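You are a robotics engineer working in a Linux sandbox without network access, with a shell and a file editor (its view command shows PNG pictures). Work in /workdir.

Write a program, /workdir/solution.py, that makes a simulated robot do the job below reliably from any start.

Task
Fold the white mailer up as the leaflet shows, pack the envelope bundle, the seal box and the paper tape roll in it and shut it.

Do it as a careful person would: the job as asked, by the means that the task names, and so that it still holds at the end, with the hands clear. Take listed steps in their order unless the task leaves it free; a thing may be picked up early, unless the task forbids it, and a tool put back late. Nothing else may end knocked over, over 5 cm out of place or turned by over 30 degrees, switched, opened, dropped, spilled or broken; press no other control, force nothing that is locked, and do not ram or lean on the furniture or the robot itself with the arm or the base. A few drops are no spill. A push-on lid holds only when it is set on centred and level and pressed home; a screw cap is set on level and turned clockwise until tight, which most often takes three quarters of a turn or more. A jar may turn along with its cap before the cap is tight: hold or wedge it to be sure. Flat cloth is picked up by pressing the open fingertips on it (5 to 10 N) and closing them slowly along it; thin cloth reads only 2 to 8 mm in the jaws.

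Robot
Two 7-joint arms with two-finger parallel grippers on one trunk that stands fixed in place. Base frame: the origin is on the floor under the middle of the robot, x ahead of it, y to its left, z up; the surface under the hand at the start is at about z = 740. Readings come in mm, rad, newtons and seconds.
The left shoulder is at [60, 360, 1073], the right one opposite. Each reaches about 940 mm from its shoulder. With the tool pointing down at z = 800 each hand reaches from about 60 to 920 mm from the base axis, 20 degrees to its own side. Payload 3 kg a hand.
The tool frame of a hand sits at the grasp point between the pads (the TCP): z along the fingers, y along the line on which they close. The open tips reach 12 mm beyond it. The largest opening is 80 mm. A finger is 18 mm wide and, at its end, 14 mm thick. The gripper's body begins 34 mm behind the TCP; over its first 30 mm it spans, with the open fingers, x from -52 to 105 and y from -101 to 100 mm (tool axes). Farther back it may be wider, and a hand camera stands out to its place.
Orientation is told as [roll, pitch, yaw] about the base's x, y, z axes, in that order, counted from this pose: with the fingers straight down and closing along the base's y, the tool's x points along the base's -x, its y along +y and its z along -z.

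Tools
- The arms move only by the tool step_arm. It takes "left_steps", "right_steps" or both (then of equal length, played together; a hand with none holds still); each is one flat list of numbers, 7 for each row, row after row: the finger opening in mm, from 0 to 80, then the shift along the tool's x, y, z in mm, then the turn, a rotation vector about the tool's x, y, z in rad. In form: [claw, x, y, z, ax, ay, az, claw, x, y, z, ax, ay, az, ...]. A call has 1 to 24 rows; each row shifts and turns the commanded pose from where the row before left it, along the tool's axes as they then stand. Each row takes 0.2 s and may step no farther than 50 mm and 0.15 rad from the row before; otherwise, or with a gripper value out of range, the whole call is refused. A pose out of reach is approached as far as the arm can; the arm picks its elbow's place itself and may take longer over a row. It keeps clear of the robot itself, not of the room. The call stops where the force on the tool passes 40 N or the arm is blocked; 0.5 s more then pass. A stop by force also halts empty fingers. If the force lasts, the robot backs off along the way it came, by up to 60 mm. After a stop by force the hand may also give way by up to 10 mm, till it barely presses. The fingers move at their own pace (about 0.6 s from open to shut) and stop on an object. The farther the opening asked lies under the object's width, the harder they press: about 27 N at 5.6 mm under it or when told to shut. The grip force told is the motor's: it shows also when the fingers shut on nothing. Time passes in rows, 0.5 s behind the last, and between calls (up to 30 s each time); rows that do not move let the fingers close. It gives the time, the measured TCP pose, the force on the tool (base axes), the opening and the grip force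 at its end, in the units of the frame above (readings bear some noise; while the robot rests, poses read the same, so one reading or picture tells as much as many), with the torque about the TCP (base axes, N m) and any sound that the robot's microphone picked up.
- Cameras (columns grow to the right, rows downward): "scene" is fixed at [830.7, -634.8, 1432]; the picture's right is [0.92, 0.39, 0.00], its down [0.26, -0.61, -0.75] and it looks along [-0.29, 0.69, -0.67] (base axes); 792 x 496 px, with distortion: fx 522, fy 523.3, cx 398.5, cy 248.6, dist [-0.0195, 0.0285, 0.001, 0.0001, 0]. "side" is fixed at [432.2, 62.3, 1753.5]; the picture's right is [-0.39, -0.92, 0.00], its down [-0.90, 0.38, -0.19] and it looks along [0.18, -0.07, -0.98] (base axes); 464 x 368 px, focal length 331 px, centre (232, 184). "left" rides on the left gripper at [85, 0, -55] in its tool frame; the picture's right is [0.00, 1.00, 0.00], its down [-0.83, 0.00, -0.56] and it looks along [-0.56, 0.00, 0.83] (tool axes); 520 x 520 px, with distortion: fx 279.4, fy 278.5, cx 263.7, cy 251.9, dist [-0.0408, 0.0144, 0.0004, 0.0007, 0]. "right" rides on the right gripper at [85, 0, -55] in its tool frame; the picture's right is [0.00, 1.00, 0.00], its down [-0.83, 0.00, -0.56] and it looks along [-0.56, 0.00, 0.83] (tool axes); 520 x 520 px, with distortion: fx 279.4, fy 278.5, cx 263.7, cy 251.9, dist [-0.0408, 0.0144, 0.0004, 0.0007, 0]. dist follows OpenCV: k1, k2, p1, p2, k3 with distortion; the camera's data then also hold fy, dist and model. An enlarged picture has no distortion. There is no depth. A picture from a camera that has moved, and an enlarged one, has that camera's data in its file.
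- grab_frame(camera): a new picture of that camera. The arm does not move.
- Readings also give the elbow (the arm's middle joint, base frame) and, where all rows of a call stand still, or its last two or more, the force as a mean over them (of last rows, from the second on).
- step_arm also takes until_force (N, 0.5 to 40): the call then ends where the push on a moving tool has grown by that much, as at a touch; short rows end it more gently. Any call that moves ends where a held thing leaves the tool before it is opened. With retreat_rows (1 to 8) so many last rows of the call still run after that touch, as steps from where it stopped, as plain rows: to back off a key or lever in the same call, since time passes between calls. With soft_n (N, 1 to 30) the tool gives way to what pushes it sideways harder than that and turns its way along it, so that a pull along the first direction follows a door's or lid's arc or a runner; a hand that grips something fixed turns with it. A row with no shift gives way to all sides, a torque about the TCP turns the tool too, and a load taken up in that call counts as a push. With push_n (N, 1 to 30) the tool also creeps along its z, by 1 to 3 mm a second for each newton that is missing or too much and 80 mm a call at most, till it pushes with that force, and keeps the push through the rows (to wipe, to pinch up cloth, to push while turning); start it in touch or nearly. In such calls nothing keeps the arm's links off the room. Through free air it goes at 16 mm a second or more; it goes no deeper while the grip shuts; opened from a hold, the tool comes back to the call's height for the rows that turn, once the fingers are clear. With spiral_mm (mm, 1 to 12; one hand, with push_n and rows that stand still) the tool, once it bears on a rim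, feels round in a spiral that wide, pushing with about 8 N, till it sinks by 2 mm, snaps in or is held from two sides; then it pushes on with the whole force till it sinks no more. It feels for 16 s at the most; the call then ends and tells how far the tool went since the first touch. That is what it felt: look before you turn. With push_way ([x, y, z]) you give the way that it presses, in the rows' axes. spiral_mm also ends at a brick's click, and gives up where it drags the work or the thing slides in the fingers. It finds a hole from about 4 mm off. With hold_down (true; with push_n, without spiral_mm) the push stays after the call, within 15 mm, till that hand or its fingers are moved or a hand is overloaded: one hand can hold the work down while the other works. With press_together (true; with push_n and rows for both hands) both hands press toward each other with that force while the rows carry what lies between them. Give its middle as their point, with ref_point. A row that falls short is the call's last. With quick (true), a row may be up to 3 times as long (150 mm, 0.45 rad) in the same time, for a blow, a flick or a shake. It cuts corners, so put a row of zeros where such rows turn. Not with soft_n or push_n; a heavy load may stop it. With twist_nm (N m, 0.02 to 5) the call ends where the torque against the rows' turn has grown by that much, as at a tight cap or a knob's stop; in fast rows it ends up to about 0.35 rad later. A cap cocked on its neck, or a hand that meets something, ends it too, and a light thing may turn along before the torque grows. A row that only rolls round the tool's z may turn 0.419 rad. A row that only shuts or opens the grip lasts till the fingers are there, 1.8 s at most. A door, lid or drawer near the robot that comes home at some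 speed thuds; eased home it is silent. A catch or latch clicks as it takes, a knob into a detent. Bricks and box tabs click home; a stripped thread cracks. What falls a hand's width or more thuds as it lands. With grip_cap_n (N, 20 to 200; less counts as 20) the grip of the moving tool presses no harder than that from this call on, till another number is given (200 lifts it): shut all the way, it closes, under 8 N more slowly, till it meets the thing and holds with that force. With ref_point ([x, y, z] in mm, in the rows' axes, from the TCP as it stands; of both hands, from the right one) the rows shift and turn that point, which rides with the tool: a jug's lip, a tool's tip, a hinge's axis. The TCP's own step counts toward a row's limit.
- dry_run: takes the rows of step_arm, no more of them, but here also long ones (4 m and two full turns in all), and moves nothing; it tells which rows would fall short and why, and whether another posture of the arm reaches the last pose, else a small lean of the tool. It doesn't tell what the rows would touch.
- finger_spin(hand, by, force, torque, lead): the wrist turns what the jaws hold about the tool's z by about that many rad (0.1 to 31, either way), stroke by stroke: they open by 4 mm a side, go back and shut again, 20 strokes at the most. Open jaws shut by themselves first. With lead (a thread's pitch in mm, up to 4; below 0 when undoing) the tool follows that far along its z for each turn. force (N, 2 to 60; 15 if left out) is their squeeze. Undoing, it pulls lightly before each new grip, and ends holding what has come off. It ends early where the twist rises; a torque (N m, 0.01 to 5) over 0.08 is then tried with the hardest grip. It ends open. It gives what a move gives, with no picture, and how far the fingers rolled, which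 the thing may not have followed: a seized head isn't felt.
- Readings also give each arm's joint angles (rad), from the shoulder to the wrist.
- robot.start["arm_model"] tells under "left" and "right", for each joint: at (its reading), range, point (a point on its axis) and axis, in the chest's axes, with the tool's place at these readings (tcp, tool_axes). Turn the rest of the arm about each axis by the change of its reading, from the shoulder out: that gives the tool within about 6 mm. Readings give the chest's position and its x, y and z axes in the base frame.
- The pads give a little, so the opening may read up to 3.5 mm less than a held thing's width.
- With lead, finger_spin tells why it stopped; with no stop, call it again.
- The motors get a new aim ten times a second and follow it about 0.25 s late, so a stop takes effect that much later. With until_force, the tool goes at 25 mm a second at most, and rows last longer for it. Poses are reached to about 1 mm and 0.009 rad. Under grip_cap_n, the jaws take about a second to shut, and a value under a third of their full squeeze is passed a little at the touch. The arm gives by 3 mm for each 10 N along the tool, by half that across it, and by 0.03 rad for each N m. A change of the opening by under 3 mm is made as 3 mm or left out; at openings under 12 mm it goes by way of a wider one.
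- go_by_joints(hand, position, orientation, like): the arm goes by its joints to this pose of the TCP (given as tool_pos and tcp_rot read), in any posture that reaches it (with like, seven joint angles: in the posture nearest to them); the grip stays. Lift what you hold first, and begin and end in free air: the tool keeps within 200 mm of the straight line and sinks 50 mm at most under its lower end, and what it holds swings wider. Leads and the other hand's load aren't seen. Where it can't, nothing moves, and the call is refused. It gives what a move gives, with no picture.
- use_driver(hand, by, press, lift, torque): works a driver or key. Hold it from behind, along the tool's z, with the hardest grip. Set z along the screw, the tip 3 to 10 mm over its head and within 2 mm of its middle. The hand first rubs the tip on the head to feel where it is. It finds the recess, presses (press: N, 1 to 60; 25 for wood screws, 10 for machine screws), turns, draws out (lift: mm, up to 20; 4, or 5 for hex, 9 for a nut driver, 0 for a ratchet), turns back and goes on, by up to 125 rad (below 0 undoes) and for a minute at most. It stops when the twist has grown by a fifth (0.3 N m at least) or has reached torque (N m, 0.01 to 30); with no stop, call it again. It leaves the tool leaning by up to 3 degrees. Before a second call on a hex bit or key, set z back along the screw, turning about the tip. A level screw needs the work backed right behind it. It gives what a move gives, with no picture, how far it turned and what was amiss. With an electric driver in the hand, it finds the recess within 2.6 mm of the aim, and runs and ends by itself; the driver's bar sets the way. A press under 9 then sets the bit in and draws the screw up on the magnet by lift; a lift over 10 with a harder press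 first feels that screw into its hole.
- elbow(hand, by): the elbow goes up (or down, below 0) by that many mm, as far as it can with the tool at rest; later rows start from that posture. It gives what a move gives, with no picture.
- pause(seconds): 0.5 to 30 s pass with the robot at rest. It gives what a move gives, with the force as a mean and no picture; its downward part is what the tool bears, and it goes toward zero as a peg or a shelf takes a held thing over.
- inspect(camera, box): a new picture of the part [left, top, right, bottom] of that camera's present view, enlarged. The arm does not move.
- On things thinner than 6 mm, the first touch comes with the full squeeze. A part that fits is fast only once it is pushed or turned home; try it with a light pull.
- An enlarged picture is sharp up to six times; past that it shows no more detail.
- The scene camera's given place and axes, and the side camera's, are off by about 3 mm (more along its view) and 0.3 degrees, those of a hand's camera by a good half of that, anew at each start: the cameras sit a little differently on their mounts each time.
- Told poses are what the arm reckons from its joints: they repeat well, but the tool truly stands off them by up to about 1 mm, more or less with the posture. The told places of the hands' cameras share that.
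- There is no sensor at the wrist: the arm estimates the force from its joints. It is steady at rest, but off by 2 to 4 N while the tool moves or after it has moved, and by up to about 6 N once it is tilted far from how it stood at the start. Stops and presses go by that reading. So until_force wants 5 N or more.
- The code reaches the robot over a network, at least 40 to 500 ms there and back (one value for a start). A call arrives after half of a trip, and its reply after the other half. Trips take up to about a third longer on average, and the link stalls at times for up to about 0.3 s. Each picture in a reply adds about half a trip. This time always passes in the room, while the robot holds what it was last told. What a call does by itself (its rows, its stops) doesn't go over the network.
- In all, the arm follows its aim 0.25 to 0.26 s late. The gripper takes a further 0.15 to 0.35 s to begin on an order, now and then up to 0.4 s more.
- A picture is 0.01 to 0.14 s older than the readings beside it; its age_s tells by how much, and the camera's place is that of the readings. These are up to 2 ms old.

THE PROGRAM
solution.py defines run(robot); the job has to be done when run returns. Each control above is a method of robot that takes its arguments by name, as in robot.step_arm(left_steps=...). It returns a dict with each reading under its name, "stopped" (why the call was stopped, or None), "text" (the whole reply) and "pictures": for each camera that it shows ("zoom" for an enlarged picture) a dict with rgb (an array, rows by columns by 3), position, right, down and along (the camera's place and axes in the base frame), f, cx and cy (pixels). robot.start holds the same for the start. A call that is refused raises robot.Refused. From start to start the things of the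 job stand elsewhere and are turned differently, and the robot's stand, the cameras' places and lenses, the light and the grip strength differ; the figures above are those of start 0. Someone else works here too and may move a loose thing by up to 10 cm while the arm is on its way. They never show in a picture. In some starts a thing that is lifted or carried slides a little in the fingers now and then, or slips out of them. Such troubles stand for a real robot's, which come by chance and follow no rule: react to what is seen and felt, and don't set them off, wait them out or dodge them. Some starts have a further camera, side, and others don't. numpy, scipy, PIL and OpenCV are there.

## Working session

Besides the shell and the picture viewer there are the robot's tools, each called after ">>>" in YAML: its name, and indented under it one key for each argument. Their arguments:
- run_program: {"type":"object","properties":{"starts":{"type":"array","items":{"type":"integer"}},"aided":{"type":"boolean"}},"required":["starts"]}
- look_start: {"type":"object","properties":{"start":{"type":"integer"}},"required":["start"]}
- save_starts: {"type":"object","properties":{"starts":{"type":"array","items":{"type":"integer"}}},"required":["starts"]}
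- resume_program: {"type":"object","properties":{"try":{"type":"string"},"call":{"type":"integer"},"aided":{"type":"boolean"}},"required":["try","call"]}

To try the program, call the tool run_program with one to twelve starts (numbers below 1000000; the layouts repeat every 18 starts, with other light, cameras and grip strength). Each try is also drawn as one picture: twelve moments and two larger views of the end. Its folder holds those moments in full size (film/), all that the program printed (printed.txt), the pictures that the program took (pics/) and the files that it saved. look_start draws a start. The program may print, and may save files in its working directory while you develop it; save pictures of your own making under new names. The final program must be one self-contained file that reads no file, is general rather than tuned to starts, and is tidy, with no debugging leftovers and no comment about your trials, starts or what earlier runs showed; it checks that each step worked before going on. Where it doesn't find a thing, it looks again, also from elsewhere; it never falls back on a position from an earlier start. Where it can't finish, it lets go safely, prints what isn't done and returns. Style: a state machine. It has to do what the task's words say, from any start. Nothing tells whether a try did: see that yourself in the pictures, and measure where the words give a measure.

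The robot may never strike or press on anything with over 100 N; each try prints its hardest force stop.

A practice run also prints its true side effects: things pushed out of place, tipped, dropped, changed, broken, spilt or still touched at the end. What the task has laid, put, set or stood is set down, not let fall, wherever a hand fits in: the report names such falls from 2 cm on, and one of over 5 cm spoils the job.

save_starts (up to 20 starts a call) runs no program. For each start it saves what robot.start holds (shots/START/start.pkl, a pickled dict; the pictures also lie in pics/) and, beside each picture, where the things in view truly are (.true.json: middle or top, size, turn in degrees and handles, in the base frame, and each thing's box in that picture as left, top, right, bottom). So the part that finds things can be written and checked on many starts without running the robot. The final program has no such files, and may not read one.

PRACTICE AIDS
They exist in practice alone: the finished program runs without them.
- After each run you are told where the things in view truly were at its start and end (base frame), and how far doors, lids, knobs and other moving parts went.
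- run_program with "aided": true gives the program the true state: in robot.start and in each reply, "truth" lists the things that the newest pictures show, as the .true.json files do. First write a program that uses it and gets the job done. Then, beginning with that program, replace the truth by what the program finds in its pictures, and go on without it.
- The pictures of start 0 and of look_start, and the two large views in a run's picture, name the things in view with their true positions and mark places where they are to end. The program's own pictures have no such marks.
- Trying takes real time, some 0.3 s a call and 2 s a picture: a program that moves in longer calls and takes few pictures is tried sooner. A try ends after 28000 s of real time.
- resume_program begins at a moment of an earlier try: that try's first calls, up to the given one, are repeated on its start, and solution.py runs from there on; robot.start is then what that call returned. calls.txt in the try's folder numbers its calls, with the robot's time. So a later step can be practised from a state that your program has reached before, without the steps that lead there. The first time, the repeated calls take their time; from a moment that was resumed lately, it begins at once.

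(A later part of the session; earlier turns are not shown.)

View /workdir/pics/m.png

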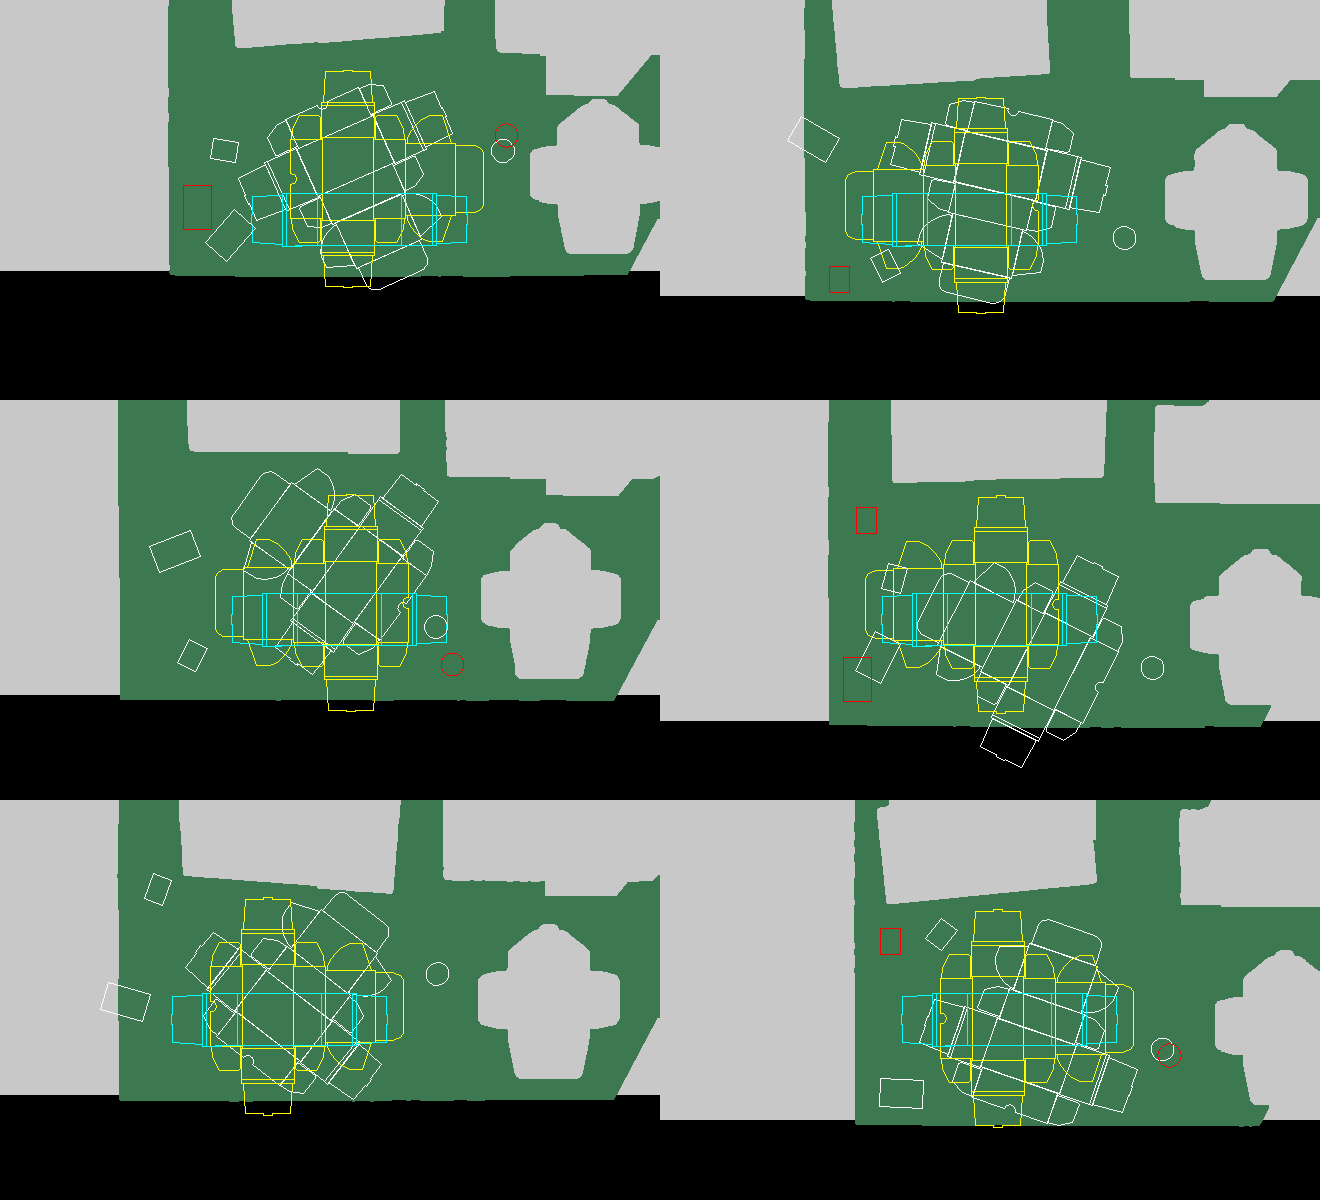

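```bash
cd /workdir && ls src dev && wc -l src/* && cat src/a_base.py src/b_model.py
```

```text
dev:
L
S
c1.py
c2.py
c3.py
c4.py
c5.py
c6.py
cam.py
chk.py
e1.py
e10.py
e11.py
e12.py
e13.py
e14.py
e15.py
e16.py
e17.py
e18.py
e2.py
e20.py
e21.py
e22.py
e23.py
e24.py
e25.py
e26.py
e27.py
e28.py
e29.py
e3.py
e30.py
e31.py
e32.py
e4.py
e5.py
e6.py
e7.py
e8.py
e9.py
geo.py
lib.py
map.py
mk.sh
mk2.sh
mont.py
o1.py
o2.py
ops.py
piv.py
v1.py
v2.py
v3.py
v4.py
vlib.py

src:
a_base.py
b_model.py
c_eyes.py
d_ops.py
e_plan.py
z_dev.py
  250 src/a_base.py
  146 src/b_model.py
  334 src/c_eyes.py
  443 src/d_ops.py
  111 src/e_plan.py
   32 src/z_dev.py
 1316 total
"""Fold the white mailer, pack the three things in it and shut it."""
import re
from collections import namedtuple

import cv2
import numpy as np
from scipy.optimize import least_squares
from scipy.spatial.transform import Rotation

EX, EY, EZ = np.eye(3)
HANDS = ('left', 'right')
TABLE = 740.0       # nominal height of the table top; the hands feel the exact one
TIP = 11.5          # from the TCP to the end of a finger
FINGER = 13.5       # a fingertip's thickness; it is 2 * HALF wide
HALF = 9.0
DOWN = np.diag([-1.0, 1.0, -1.0])


class Trouble(Exception):
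    """A step did not go as planned."""


# ---------------------------------------------------------------- geometry

def vec(*values):
    return np.array(values, float)


def cos(degrees):
    return np.cos(np.radians(degrees))


def sin(degrees):
    return np.sin(np.radians(degrees))


def wrap(degrees):
    return (degrees + 180) % 360 - 180


def rot(axis, degrees):
    return Rotation.from_rotvec(np.asarray(axis, float) * np.radians(degrees)).as_matrix()


def rotvec(R):
    return Rotation.from_matrix(R).as_rotvec()


def bearing(direction):
    return np.degrees(np.arctan2(direction[1], direction[0]))


def attitude(heading, lean=0.0, roll=0.0):
    """Tool axes: fingers down, the camera's side toward `heading`; the hand then leans that
    way by `lean`, and sideways by `roll` (toward the tool's +y)."""
    return rot(EZ, heading - 180) @ rot(EY, -lean) @ rot(EX, -roll) @ DOWN


class Pose(namedtuple('Pose', 'p R opening')):
    """Place and axes of a TCP, with the opening of the jaws."""

    def shifted(self, by):
        return self._replace(p=self.p + by)

    def opened(self, opening):
        return self._replace(opening=opening)

    def toward(self, other, share):
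        turn = Rotation.from_rotvec(rotvec(self.R.T @ other.R) * share).as_matrix()
        return Pose(self.p + (other.p - self.p) * share, self.R @ turn, other.opening)


class Frame:
    """A frame that lies on the table: u along its yaw, v to the left of that, z up."""

    def __init__(self, x, y, yaw):
        self.origin = vec(x, y, TABLE)
        self.yaw = yaw
        self.R = rot(EZ, yaw)

    def place(self, points):
        return np.asarray(points, float) @ self.R.T + self.origin

    def local(self, points):
        return (np.asarray(points, float) - self.origin) @ self.R

    def pose(self, point, R, opening, part=(0, 0, 0)):
        """The pose that puts `part` of the hand (tool axes) at `point` of this frame."""
        return Pose(self.place(vec(*point) - R @ vec(*part)), self.R @ R, opening)

    def toward(self, other, share):
        x, y, _ = self.origin + (other.origin - self.origin) * share
        return Frame(x, y, self.yaw + wrap(other.yaw - self.yaw) * share)


# ---------------------------------------------------------------- the arms

class Arms:
    """Turns lists of poses into step_arm calls and keeps track of where the hands are told to be."""

    def __init__(self, robot):
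        self.robot = robot
        self.reply = robot.start
        self.clicks = 0
        self.aim = {hand: self.measured(hand) for hand in HANDS}

    def call(self, name, **arguments):
        try:
            reply = getattr(self.robot, name)(**arguments)
        except self.robot.Refused as refusal:
            raise Trouble(f'{name} was refused: {refusal}')
        if 'left_tool_pos' in reply:
            self.reply = reply
        self.clicks += any('click' in line for line in reply['text'].splitlines() if line.startswith('heard'))
        return reply

    def measured(self, hand):
        R = Rotation.from_euler('xyz', self.reply[hand + '_tcp_rot']).as_matrix() @ DOWN
        return Pose(vec(*self.reply[hand + '_tool_pos']), R, float(np.clip(self.reply[hand + '_opening'], 0, 80)))

    def force(self, hand):
        return vec(*self.reply[hand + '_wrist_force'])

    def sync(self, hand):
        self.aim[hand] = self.measured(hand).opened(self.aim[hand].opening)

    def _rows(self, hand, way, step, turn):
        rows, last = [], self.aim[hand]
        for pose in way:
            shift, angle = np.linalg.norm(pose.p - last.p), np.linalg.norm(rotvec(last.R.T @ pose.R))
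            count = max(1, int(np.ceil(max(shift / step, angle / turn) - 1e-6)))
            rows += [last.toward(pose, (i + 1) / count) for i in range(count)]
            last = pose
        return rows

    def _steps(self, hand, rows):
        steps, last = [], self.aim[hand]
        for pose in rows:
            steps += [pose.opening, *last.R.T @ (pose.p - last.p), *rotvec(last.R.T @ pose.R)]
            last = pose
        return [float(value) for value in steps]

    def play(self, ways, step=40.0, turn=0.14, **options):
        """Play the ways (hand -> poses) until a stop; returns its reason and the rows left over."""
        rows = {hand: self._rows(hand, way, step, turn) for hand, way in ways.items()}
        count = max(map(len, rows.values()))
        rows = {hand: way + way[-1:] * (count - len(way)) for hand, way in rows.items()}
        for first in range(0, count, 24):
            part = {hand: way[first:first + 24] for hand, way in rows.items()}
            reply = self.call('step_arm', **{hand + '_steps': self._steps(hand, part[hand]) for hand in part}, **options)
            if reply['stopped']:
                found = re.search(r'row (\d+)', reply['stopped'])
                at = min(first + (int(found.group(1)) - 1 if found else 0), count - 1)
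                for hand, way in rows.items():
                    self.aim[hand] = self.measured(hand).opened(way[at].opening)
                return reply['stopped'], {hand: way[at:] for hand, way in rows.items()}
            for hand in part:
                self.aim[hand] = part[hand][-1]
        return None, None

    def together(self, ways, step=40.0, turn=0.14, **options):
        """Play the ways to their end. One force stop is taken for a jolt; a second means an obstacle."""
        jolts = 0
        for _ in range(12):
            stop, ways = self.play(ways, step, turn, **options)
            if not stop:
                return
            jolts += 'left the tool' not in stop
            if jolts > 1:
                break
        raise Trouble('a hand is blocked')

    def move(self, hand, *way, **options):
        self.together({hand: list(way)}, **options)

    def settle(self, hands):
        """In free air: check that the hands got where they were sent, and reckon on from there."""
        misses = [np.linalg.norm(self.measured(hand).p - self.aim[hand].p) for hand in hands]
        for hand in hands:
            self.sync(hand)
        if max(misses) > 15:
            raise Trouble('a place is out of reach')

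    def heading(self, hand, R):
        """The camera's bearing, counted within the range that this wrist can roll through."""
        lowest = 95 if hand == 'right' else -95
        return (bearing(R[:, 0]) - lowest) % 360 + lowest

    def travel(self, goals, height=250.0):
        """Go up to `height` over the table, across, and down to the goals (hand -> pose)."""
        stages = [{}, {}, {}]
        for hand, goal in goals.items():
            start = self.aim[hand]
            top0, top1 = (pose.shifted(EZ * (max(TABLE + height, start.p[2], goal.p[2]) - pose.p[2])) for pose in (start, goal))
            h0, h1 = self.heading(hand, start.R), self.heading(hand, goal.R)
            level0, level1 = top0._replace(R=rot(EZ, -h0) @ start.R), top1._replace(R=rot(EZ, -h1) @ goal.R)
            across = []
            for share in (0.25, 0.5, 0.75, 1):
                pose = level0.toward(level1, share)
                across.append(pose._replace(R=rot(EZ, h0 + (h1 - h0) * share) @ pose.R))
            for stage, way in zip(stages, ([top0], across, [goal])):
                stage[hand] = way
        ways = {hand: [] for hand in goals}
        for stage in stages:
            rows = {}
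            for hand, way in stage.items():
                kept, self.aim[hand] = self.aim[hand], (ways[hand] or [self.aim[hand]])[-1]
                rows[hand] = self._rows(hand, way, 45.0, 0.14)
                self.aim[hand] = kept
            count = max(map(len, rows.values()))
            for hand in rows:
                ways[hand] += rows[hand] + rows[hand][-1:] * (count - len(rows[hand]))
        self.together({hand: way + way[-1:] * 3 for hand, way in ways.items()}, step=46.0, turn=0.145)
        self.settle(goals)
        self.together({hand: [goal] for hand, goal in goals.items()})

    def grip(self, hand, opening, **options):
        self.move(hand, self.aim[hand].opened(opening), **options)

    def wait(self, seconds):
        self.call('pause', seconds=seconds)

    def touch(self, hand, way, reach=12.0):
        """Feel along `way` until something is met; returns the pose of the touch, or None."""
        stop, _ = self.play({hand: [self.aim[hand].shifted(way * reach)]}, step=1.5, until_force=6)
        if not stop:
            return None
        touched = self.aim[hand]
        self.play({hand: [touched.shifted(-way * 5)]})
        self.sync(hand)
        return touched

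    def press(self, hand, newtons=23):
        """Press straight down with this hand and keep pressing."""
        for _ in range(4):
            pose = self.aim[hand]
            stop, _ = self.play({hand: [pose] * 3}, push_n=newtons, hold_down=True, push_way=[float(c) for c in -pose.R[2]])
            self.sync(hand)
            if not stop and self.force(hand)[2] > newtons / 2:
                return
        raise Trouble('the holding hand does not bear on the card')

    def lift_off(self, hand):
        """End a press."""
        clear = self.aim[hand].shifted(EZ * 40)
        for _ in range(2):
            stop, _ = self.play({hand: [clear]})
            self.sync(hand)
            if not stop:
                break


# ---------------------------------------------------------------- the mailer's measures (mm)

CARD = 2.3
HALF_LENGTH, HALF_DEPTH = 83.3, 51.5    # the floor, to its creases
FRONT_HEIGHT, BACK_HEIGHT = 63.5, 63.1
LID_CHAIN = 219.5                       # back wall, lid and tuck end to end
SIDE_CHAIN = 131.2                      # outer wall, rim and inner wall end to end
SIDE_HALF = 53.0
EAR_TIP = 127.3
PIVOT = vec(0, 43, 0)                   # about this point the flat blank turns in the least room
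INNER, RIM = 76.5, 64.15                # where a finished side has the crease of its inner wall
WING_HINGE = 72.0
LID, TUCK = 99.6, 56.8


def rectangle(width, length):
    return tuple((u * width / 2, v * length / 2) for u, v in ((1, 1), (-1, 1), (-1, -1), (1, -1)))


def circle(diameter):
    return tuple((diameter / 2 * cos(angle), diameter / 2 * sin(angle)) for angle in range(0, 360, 15))


# A thing is gripped `reach` from its middle, which keeps the hand away from the lid.
# `mark` is the part of its top that lacks its colour.
Thing = namedtuple('Thing', 'name colour height reach outline mark')
THINGS = (Thing('envelope bundle', 'brown', 17, 14, rectangle(56, 87), rectangle(56, 28)),
          Thing('seal box', 'red', 16, 9, rectangle(40, 52), rectangle(1, 1)),
          Thing('paper tape roll', 'blue', 16, 8, circle(46), circle(27)))

# A panel of the flat blank. It turns about `axis` through `hinge`; a positive fold lifts it inward.
Panel = namedtuple('Panel', 'parent hinge axis outline')
SIDES = {1: 'right', -1: 'left'}


def cut_pattern():
    def arc(u, v, radius, start, end):
        return [(u + radius * cos(angle), v + radius * sin(angle)) for angle in np.linspace(start, end, 7)]

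    def across(parent, v, way, half):
        return Panel(parent, (0, v), (way, 0), half + [(-u, v) for u, v in half[::-1]])

    panels = {'floor': across(None, 0, 0, [(83.3, -51.5), (83.3, 51.5)]),
              'front wall': across('floor', -51.5, -1, [(79.9, -51.5), (79.9, -114.8)] + arc(0, -114.8, 11, 0, 80)),
              'back wall': across('floor', 51.5, 1, [(79.9, 51.5), (79.9, 114.6)]),
              'lid': across('back wall', 114.6, 1, [(72, 114.6), (72, 214.2)]),
              'tuck': across('lid', 214.2, 1, [(67.5, 214.2)] + arc(45.5, 249, 22, 0, 90))}
    ear = [(79.9, 55.3), (123.3, 55.3), (127.3, 58.8), (127.3, 97), (101.9, 111.3), (79.9, 112.8)]
    wing = [(72, 118), (82, 119.5), (95, 125), (107, 134), (116.5, 144.5), (123, 155.5), (126, 165), (126, 188.5), (72, 207.8)]
    inner = [(153.1, 49), (214.3, 45.6), (214.3, 9.5), (217, 9.5)]
    for side, word in SIDES.items():
        for name, parent, outline in (
                ('front ear', 'front wall', [(u, -v) for u, v in ear]),
                ('back ear', 'back wall', ear),
                ('outer wall', 'floor', [(83.3, 53), (146.3, 53), (146.3, -53), (83.3, -53)]),
                ('rim', word + ' outer wall', [(146.3, 53), (153.1, 53), (153.1, -53), (146.3, -53)]),
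                ('inner wall', word + ' rim', inner + [(u, -v) for u, v in inner[::-1]]),
                ('wing', 'lid', wing)):
            panels[f'{word} {name}'] = Panel(parent, (side * outline[0][0], 0), (0, -side), [(side * u, v) for u, v in outline])
    return panels


PANELS = cut_pattern()


def panel_raster():
    """The number of the panel (from 1) at each half millimetre of the flat blank, 0 beside it."""
    raster = np.zeros((1201, 1201), np.uint8)
    for number, panel in enumerate(PANELS.values(), 1):
        cv2.fillPoly(raster, [np.round(vec(*panel.outline) * 2 + 600).astype(np.int32)], number)
    return raster


RASTER = panel_raster()


def panel_at(points):
    cells = np.clip(points[..., :2] * 2 + 600.5, 0, 1200).astype(int)
    return RASTER[cells[..., 1], cells[..., 0]]


def edge_samples(spacing=6.0):
    """Points along the panels' edges: their panel, place, outward direction, and whether the edge is a cut one."""
    samples = []
    for index, panel in enumerate(PANELS.values()):
        corners = vec(*[(u, v, 0) for u, v in panel.outline])
        for start, end in zip(corners, np.roll(corners, -1, 0)):
            length = np.linalg.norm(end - start)
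            outward = np.cross(end - start, EZ) / length
            outward *= 1 if panel_at((start + end) / 2 - outward) == index + 1 else -1
            count = int(length / spacing + 0.5)
            samples += [(index, start + (end - start) * (i + 0.5) / count, outward) for i in range(count)]
    panel, place, outward = map(np.array, zip(*samples))
    return panel, place, outward, panel_at(place + outward) == 0


EDGE_PANEL, EDGE_PLACE, EDGE_OUTWARD, EDGE_CUT = edge_samples()


class Mailer(Frame):
    """Where the mailer lies and how far each panel is folded (degrees)."""

    def __init__(self, x, y, yaw, folds=None):
        super().__init__(x, y, yaw)
        self.folds = dict.fromkeys(PANELS, 0.0) | (folds or {})

    def at(self, frame):
        return Mailer(*frame.origin[:2], frame.yaw, self.folds)

    def folded(self, folds):
        return Mailer(*self.origin[:2], self.yaw, self.folds | folds)

    def panel_frames(self):
        """For each panel, the turn and shift that take its middle plane from the flat blank into the room."""
        frames = {None: (self.R, self.origin + EZ * CARD / 2)}
        for name, panel in PANELS.items():
            R, shift = frames[panel.parent]
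            if self.folds[name]:
                hinge, turned = vec(*panel.hinge, 0), R @ rot((*panel.axis, 0), self.folds[name])
                R, shift = turned, shift + (R - turned) @ hinge
            frames[name] = R, shift
        return [np.array(part) for part in zip(*[frames[name] for name in PANELS])]

    def outlines(self):
        return [vec(*panel.outline) @ R[:, :2].T + shift for panel, R, shift in zip(PANELS.values(), *self.panel_frames())]

    def height(self, name):
        """How far the highest corner of a panel is lifted."""
        return self.outlines()[list(PANELS).index(name)][:, 2].max() - TABLE - CARD / 2

    def edges(self):
        """The edge samples in the room: places, outward directions and their panels' normals."""
        R, shift = (part[EDGE_PANEL] for part in self.panel_frames())
        return np.einsum('nij,nj->ni', R, EDGE_PLACE) + shift, np.einsum('nij,nj->ni', R, EDGE_OUTWARD), R[:, :, 2]

    def first_hit(self, eye, points):
        """How far toward each point a ray from `eye` gets before it meets card, as a share of the way."""
        nearest = np.full(points.shape[:-1], np.inf)
        for number, (R, shift) in enumerate(zip(*self.panel_frames()), 1):
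            start, rays = (eye - shift) @ R, (points - eye) @ R
            share = -start[2] / np.where(rays[..., 2] == 0, 1e-9, rays[..., 2])
            hit = (share > 0) & (share < nearest) & (panel_at(start + rays * share[..., None]) == number)
            nearest[hit] = share[hit]
        return nearest
```

```bash
cd /workdir && cat src/c_eyes.py
```

```text
# ---------------------------------------------------------------- seeing

CAMERA = vec(85, 0, -55)                                    # the hand camera's place and axes in the tool frame
CAMERA_AXES = np.array([[0, 1, 0], [-cos(34), 0, -sin(34)], [-sin(34), 0, cos(34)]]).T
CELL = 2.0                                                  # the map of the table: its cell size and corner
MAP_CORNER = vec(200, -720)
MAP_POINTS = np.stack([*np.meshgrid(np.arange(200, 1000, CELL), np.arange(-720, 600, CELL), indexing='ij'),
                       np.full((400, 660), TABLE)], -1)


def unit(vectors):
    return vectors / (np.linalg.norm(vectors, axis=-1, keepdims=True) + 1e-9)


def dot(a, b):
    return np.sum(a * b, -1)


def ramp(value, zero, one):
    return np.clip((value - zero) / (one - zero), 0, 1)


def map_at(chart, points):
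    cells = np.round((points[..., :2] - MAP_CORNER) / CELL).astype(int)
    return chart[np.clip(cells[..., 0], 0, chart.shape[0] - 1), np.clip(cells[..., 1], 0, chart.shape[1] - 1)]


def map_of(outlines):
    """The cells of the map that these outlines cover."""
    chart = np.zeros(MAP_POINTS.shape[:2], np.uint8)
    for outline in outlines:
        cv2.fillPoly(chart, [np.round((outline[:, :2] - MAP_CORNER) / CELL)[:, ::-1].astype(np.int32)], 1)
    return chart > 0


def distance_to(chart):
    return cv2.distanceTransform((~chart).astype(np.uint8), cv2.DIST_L2, 5) * CELL


def hand_boxes(opening, own):
    """Boxes round the parts of a hand (tool frame); a hand's own camera only sees its fingers and palm."""
    half = opening / 2
    boxes = [((-13, half - 3, -12), (13, half + 20, 15)), ((-13, half - 3, -38), (13, half + 30, -6))]
    boxes += [((x0, -y1, z0), (x1, -y0, z1)) for (x0, y0, z0), (x1, y1, z1) in boxes] + [((-24, -105, -60), (24, 105, -30))]
    if not own:
        boxes += [((-36, -105, -116), (36, 105, -50)), ((-56, -26, -90), (112, 26, -44)), ((-60, -60, -330), (60, 60, -110))]
    return np.array(boxes)


class View:
    """A picture from a hand's camera, with its colours counted in multiples of the table's green."""

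    def __init__(self, picture, hand, hands, green):
        self.picture, self.hand, self.hands = picture, hand, hands
        self.colours = (cv2.GaussianBlur(picture['rgb'].astype(np.float32), (0, 0), 0.7) + 6) / (green + 6).astype(np.float32)
        self.mount(np.zeros(6))

    def mount(self, error):
        """Correct the camera's told place by its mounting error: a shift (mm) and a turn (degrees) in tool axes."""
        R = self.hands[self.hand].R
        told = np.column_stack([self.picture[name] for name in ('right', 'down', 'along')])
        self.eye, self.axes = self.picture['position'] + R @ error[:3], rot(R @ error[3:], 1) @ told

    def pixels(self, points):
        local, picture = (points - self.eye) @ self.axes, self.picture
        x, y = (local[..., i] / np.maximum(local[..., 2], 1) for i in (0, 1))
        k1, k2, p1, p2, k3 = picture.get('dist', np.zeros(5))
        r2 = np.minimum(x * x + y * y, 4)
        gain = 1 + r2 * (k1 + r2 * (k2 + r2 * k3))
        x, y = x * gain + 2 * p1 * x * y + p2 * (r2 + 2 * x * x), y * gain + p1 * (r2 + 2 * y * y) + 2 * p2 * x * y
        return picture['cx'] + picture['f'] * x, picture['cy'] + picture.get('fy', picture['f']) * y

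    def sample(self, points):
        """The colours at a two-dimensional array of points."""
        x, y = (np.float32(part - 0.5) for part in self.pixels(points))
        return cv2.remap(self.colours, x, y, cv2.INTER_LINEAR, borderMode=cv2.BORDER_REPLICATE)

    def shows(self, points):
        """Which points lie in the picture with no hand in front of them."""
        x, y = self.pixels(points)
        rows, columns = self.colours.shape[:2]
        clear = (x > 3) & (x < columns - 3) & (y > 3) & (y < rows - 3)
        for hand, pose in self.hands.items():
            start, rays = (self.eye - pose.p) @ pose.R, (points - self.eye) @ pose.R + 1e-9
            for low, high in hand_boxes(pose.opening, hand == self.hand):
                a, b = (low - start) / rays, (high - start) / rays
                enter, leave = np.minimum(a, b).max(-1), np.maximum(a, b).min(-1)
                clear &= (enter > leave) | (enter > 1) | (leave < 0)
        return clear

    def on_plane(self, points, height=TABLE):
        """Where the rays through these points meet a level plane."""
        rays = points - self.eye
        return self.eye + rays * ((height - self.eye[2]) / np.minimum(rays[..., 2:], -1e-3))


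def tint(colours):
    """Red and blue against green, as logarithms: the table has (0, 0) in any light."""
    logs = np.log(colours)
    return logs[..., 0] - logs[..., 1], logs[..., 2] - logs[..., 1]


def greenness(colours):
    return ramp(np.hypot(*tint(colours)), 0.2, 0.1) * ramp(colours[..., 1], 0.25, 0.4)


def whiteness(colours):
    red, blue = tint(colours)
    return ramp(np.hypot(red - 0.27, blue - 0.13), 0.16, 0.08) * ramp(colours[..., 1], 0.6, 0.9)


def table_green(rgb):
    red, green, blue = rgb.reshape(-1, 3).T.astype(float)
    greenish = (green > 1.17 * red) & (green > 1.02 * blue) & (green > 45)
    return np.median(rgb.reshape(-1, 3)[greenish], 0) if greenish.mean() > 0.03 else None


# Found edges of one view: the numbers of their samples, and in the camera's axes the normals of the planes of sight
# in which they lie. `lift` says which face of the card makes the edge, `tried` how many were looked for.
Edges = namedtuple('Edges', 'view samples planes lift tried')


def find_edges(view, mailer, bare, reach):
    """Look within `reach` of the model for its outline against the bare table and for brown cuts against white."""
    place, outward, normal = mailer.edges()
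    rays = unit(place - view.eye)
    across = unit(np.cross(rays, np.cross(outward, normal)))
    flanks = place + across * vec(3, -3)[:, None, None]
    on_card = np.isfinite(mailer.first_hit(view.eye, flanks))
    shown = view.shows(flanks).all(0) & (mailer.first_hit(view.eye, place + outward * 0.7) > 0.985)
    on_table = ~on_card & map_at(bare, view.on_plane(flanks))
    cuts = np.flatnonzero(shown & ~on_table.any(0) & EDGE_CUT & (dot(outward, rays) < -0.35))
    flank, outline = np.nonzero(on_table & shown)
    samples = np.concatenate([outline, cuts])
    if not len(samples):
        return Edges(view, samples, np.zeros((0, 3)), np.zeros(0), 0)
    across = across[samples] * np.concatenate([1 - 2 * flank, np.ones(len(cuts))])[:, None]
    is_outline = np.arange(len(samples)) < len(outline)
    lift = is_outline * np.sign(dot(normal[samples], across)) * CARD / 2
    middle = place[samples] + normal[samples] * lift[:, None]

    step, wide = 0.5, 5
    offsets = np.arange(-round(reach / step) - wide - 1, round(reach / step) + wide + 2) * step
    colours = view.sample(middle[:, None] + across[:, None] * offsets[:, None])

    def beside(values, by):
        return values[:, wide + by:values.shape[1] - wide + by]

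    pale, blue = colours[..., 0] - colours[..., 1], colours[..., 2]
    falling = (beside(pale, -2) - beside(pale, 2)) / 0.14 * beside(greenness(colours), wide)
    valley = (1 - beside(blue, 0) / np.minimum(beside(blue, -wide), beside(blue, wide))) / 0.14
    strength = np.where(is_outline[:, None], falling, valley)
    best = 1 + np.argmax(strength[:, 1:-1], 1)
    before, peak, after = (strength[np.arange(len(best)), best + by] for by in (-1, 0, 1))
    found = (peak > 1) & (peak >= before) & (peak >= after)
    offset = offsets[wide + best] + step / 2 * (after - before) / np.maximum(2 * peak - before - after, 1e-6)
    sight = unit(middle + across * offset[:, None] - view.eye)
    planes = unit(across - sight * dot(across, sight)[:, None]) @ view.axes
    return Edges(view, samples[found], planes[found], lift[found], len(samples))


def edge_gaps(mailer, found):
    """How far (mm) the model's edges lie from the found ones."""
    place, _, normal = mailer.edges()
    return np.concatenate([dot((place[e.samples] + normal[e.samples] * e.lift[:, None] - e.view.eye) @ e.view.axes, e.planes)
                           for e in found])


def support(views, mailer, bare, reach=2.5):
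    """How well the pictures bear the model out: a score, and the share of its edges that are found."""
    found = [find_edges(view, mailer, bare, reach) for view in views]
    hits, tried = sum(len(e.samples) for e in found), sum(e.tried for e in found)
    return 1.5 * hits - 0.5 * tried, hits / max(tried, 1)


def fit(views, mailer, bare, slack, reaches=(6, 3, 2)):
    """Refine the mailer's place and the folds named in `slack` (name -> likely error in degrees)."""
    def model(x):
        return Mailer(*x[:3], mailer.folds | dict(zip(slack, x[3:])))

    guess = vec(*mailer.origin[:2], mailer.yaw, *[mailer.folds[name] for name in slack])
    spread, x = vec(30, 30, 15, *slack.values()), guess
    for reach in reaches:
        found = [find_edges(view, model(x), bare, reach) for view in views]
        x = least_squares(lambda x: np.concatenate([edge_gaps(model(x), found), (x - guess) / spread]), x,
                          loss='cauchy', f_scale=reach / 3, ftol=1e-4, max_nfev=12).x
    return model(x)


def scan(views, mailer, bare, name, low, high):
    """Try the whole range of one fold; a fold that the pictures do not show stays as it is."""
    lever = {'back wall': 220, 'lid': 160}.get(name, 130 if 'outer' in name else 60)
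    angles = [mailer.folds[name], *np.arange(low, high, np.degrees(4.5 / lever))]
    scores = [support(views, mailer.folded({name: angle}), bare)[0] + 3 * (i == 0) for i, angle in enumerate(angles)]
    return mailer.folded({name: angles[np.argmax(scores)]})


def track(views, mailer, bare, changed):
    """Measure the mailer, which is about where it was; the folds in `changed` may be anywhere."""
    slack = {name: 25 if name in changed else 3 for name, angle in mailer.folds.items() if name in changed or angle}
    mailer = fit(views, mailer, bare, slack, (10, 6, 3))
    for name in changed:
        mailer = scan(views, mailer, bare, name, -25, 125)
    return fit(views, mailer, bare, slack, (3, 2))


def stamp(polygons, cell, half):
    image = np.zeros((2 * half + 1, 2 * half + 1), np.uint8)
    for polygon in polygons:
        cv2.fillPoly(image, [np.round((polygon[:, 1::-1] / cell + half) * 16).astype(np.int32)], 1, shift=4)
    return image


def ringed(shape, cells):
    """A pattern for matching: +1 on the shape, -1 on a ring round it."""
    wide = cv2.dilate(shape, cv2.getStructuringElement(cv2.MORPH_ELLIPSE, (2 * cells + 1, 2 * cells + 1)))
    return 2 * np.float32(shape) - wide


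def level_grid(middle, cell, half):
    steps = np.arange(-half, half + 1) * cell
    return middle + np.stack([*np.meshgrid(steps, steps, indexing='ij'), np.zeros((len(steps), len(steps)))], -1)


def locate(views, mailer, radius, turns):
    """Search the table within `radius` of the mailer's supposed place for its white shape, turned by each of `turns`."""
    cell, half, free = 4.0, 80, int(radius / 4)
    grid = level_grid(mailer.origin, cell, half + free)
    seen = [np.float32((whiteness(colours) - greenness(colours)) * view.shows(grid))
            for view in views for colours in [view.sample(grid)]]
    best = -np.inf, None
    for turn in turns:
        turned = mailer.at(Frame(*mailer.origin[:2], wrap(mailer.yaw + turn)))
        match = sum(cv2.matchTemplate(image, ringed(stamp([view.on_plane(outline) - mailer.origin for outline in turned.outlines()],
                                                          cell, half), 5), cv2.TM_CCORR) for view, image in zip(views, seen))
        if match.max() > best[0]:
            shift = (vec(*np.unravel_index(match.argmax(), match.shape)) - free) * cell
            best = match.max(), turned.at(Frame(*(mailer.origin[:2] + shift), turned.yaw))
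    return best[1]


def likeness(thing, colours):
    red, blue = tint(colours)
    if thing.colour == 'red':
        return ramp(red, 0.5, 0.7) * ramp(blue, -0.3, -0.15)
    if thing.colour == 'blue':
        return ramp(blue - red, 0.2, 0.35) * ramp(red, 0.15, 0.05)
    return ramp(red - blue, 0.3, 0.38) * ramp(red, 0.75, 0.65) * ramp(colours[..., 1], 0.35, 0.5)


def find_thing(view, thing, near, radius, base=0.0):
    """The frame of a thing that lies `base` over the table within `radius` of `near`, and how well it matches (to 1)."""
    cell = 1.0 if radius < 50 else 2.0
    half, free = int(76 / cell), int(radius / cell)
    middle = vec(*near[:2], TABLE + base + thing.height)
    grid = level_grid(middle, cell, half + free)
    seen = np.float32(likeness(thing, view.sample(grid)) * view.shows(grid))
    yaws = np.arange(0, 180, 2 if cell == 1 else 10) if thing.colour != 'blue' else [0]
    matches = []
    for yaw in yaws:
        top, mark = (vec(*outline) @ rot(EZ, yaw)[:, :2].T for outline in (thing.outline, thing.mark))
        foot = view.on_plane(top + middle - EZ * thing.height, middle[2]) - middle
        shape = stamp([cv2.convexHull(np.float32(np.vstack([top, foot])[:, :2]))[:, 0]], cell, half)
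        pattern = ringed(shape, int(6 / cell)) - 2 * stamp([mark], cell, half)
        matches.append(cv2.matchTemplate(seen, pattern, cv2.TM_CCORR) / np.sum(pattern > 0))
    matches = np.array(matches)
    weights = np.maximum(matches - matches.max() + 0.02, 0)
    turn, row, column = np.nonzero(weights)
    peak = np.unravel_index(matches.argmax(), matches.shape)
    offsets = np.column_stack([(row - peak[1]) * cell, (column - peak[2]) * cell, wrap(2 * (np.take(yaws, turn) - yaws[peak[0]])) / 2])
    mean = np.average(offsets, 0, weights[turn, row, column] * (np.abs(offsets) < 15).all(1))
    x, y = middle[:2] + (vec(*peak[1:]) - free) * cell + mean[:2]
    return Frame(x, y, yaws[peak[0]] + mean[2]), matches.max()


def spot_thing(views, thing, near, radius, base=0.0):
    """The best find in these views, or None."""
    finds = []
    for view in views:
        place, match = find_thing(view, thing, near, radius, base)
        if match > 0.2:
            finds.append(find_thing(view, thing, place.origin, 20, base))
    place, match = max(finds, key=lambda find: find[1], default=(None, 0))
    return place if match > 0.58 else None


class Eyes:
    """Takes the hands' pictures and knows how their cameras are mounted."""

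    def __init__(self, arms):
        self.arms = arms
        self.errors = {hand: np.zeros(6) for hand in HANDS}
        self.green = {hand: vec(88, 117, 98) for hand in HANDS}

    @staticmethod
    def viewpoint(target, heading, slant, distance):
        """From `distance` off toward `heading`, `slant` from straight above, with the target clear of the fingers."""
        R = attitude(heading, slant - 20)
        eye = target + distance * vec(sin(slant) * cos(heading), sin(slant) * sin(heading), cos(slant))
        return Pose(eye - R @ CAMERA, R, 80)

    def snap(self, hand, points=None):
        """A picture, enlarged round `points` if there are any."""
        if points is None:
            picture = self.arms.call('grab_frame', camera=hand)['pictures'][hand]
        else:
            pose, lens = self.arms.measured(hand), self.arms.robot.start['pictures'][hand]
            local = ((points - pose.p) @ pose.R - CAMERA) @ CAMERA_AXES
            pixels = local[:, :2] / np.maximum(local[:, 2:], 1) * lens['f'] + (lens['cx'], lens['cy'])
            size = vec(*lens['rgb'].shape[1::-1])
            corners = np.clip(pixels.min(0) - 30, 0, size - 90), np.clip(pixels.max(0) + 30, 90, size)
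            picture = self.arms.call('inspect', camera=hand, box=[int(c) for c in np.concatenate(corners)])['pictures']['zoom']
        green = table_green(picture['rgb'])
        self.green[hand] = self.green[hand] if green is None else green
        view = View(picture, hand, {name: self.arms.measured(name) for name in HANDS}, self.green[hand])
        view.mount(self.errors[hand])
        return view

    def calibrate(self, views, blank, bare):
        """Views of the flat blank from several headings show how each camera sits on its hand."""
        def gaps(x, found):
            self.errors = dict(zip(HANDS, x[3:].reshape(2, 6)))
            for view in views:
                view.mount(self.errors[view.hand])
            return np.concatenate([edge_gaps(blank.at(Frame(*x[:3])), found), x[3:] / np.tile(np.repeat([4, 0.4], 3), 2)])

        x = vec(*blank.origin[:2], blank.yaw, *self.errors['left'], *self.errors['right'])
        for reach in (6, 3, 2):
            found = [find_edges(view, blank.at(Frame(*x[:3])), bare, reach) for view in views]
            x = least_squares(gaps, x, args=(found,), loss='soft_l1', f_scale=0.6, ftol=1e-5).x
            gaps(x, found)
        return blank.at(Frame(*x[:3]))
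```

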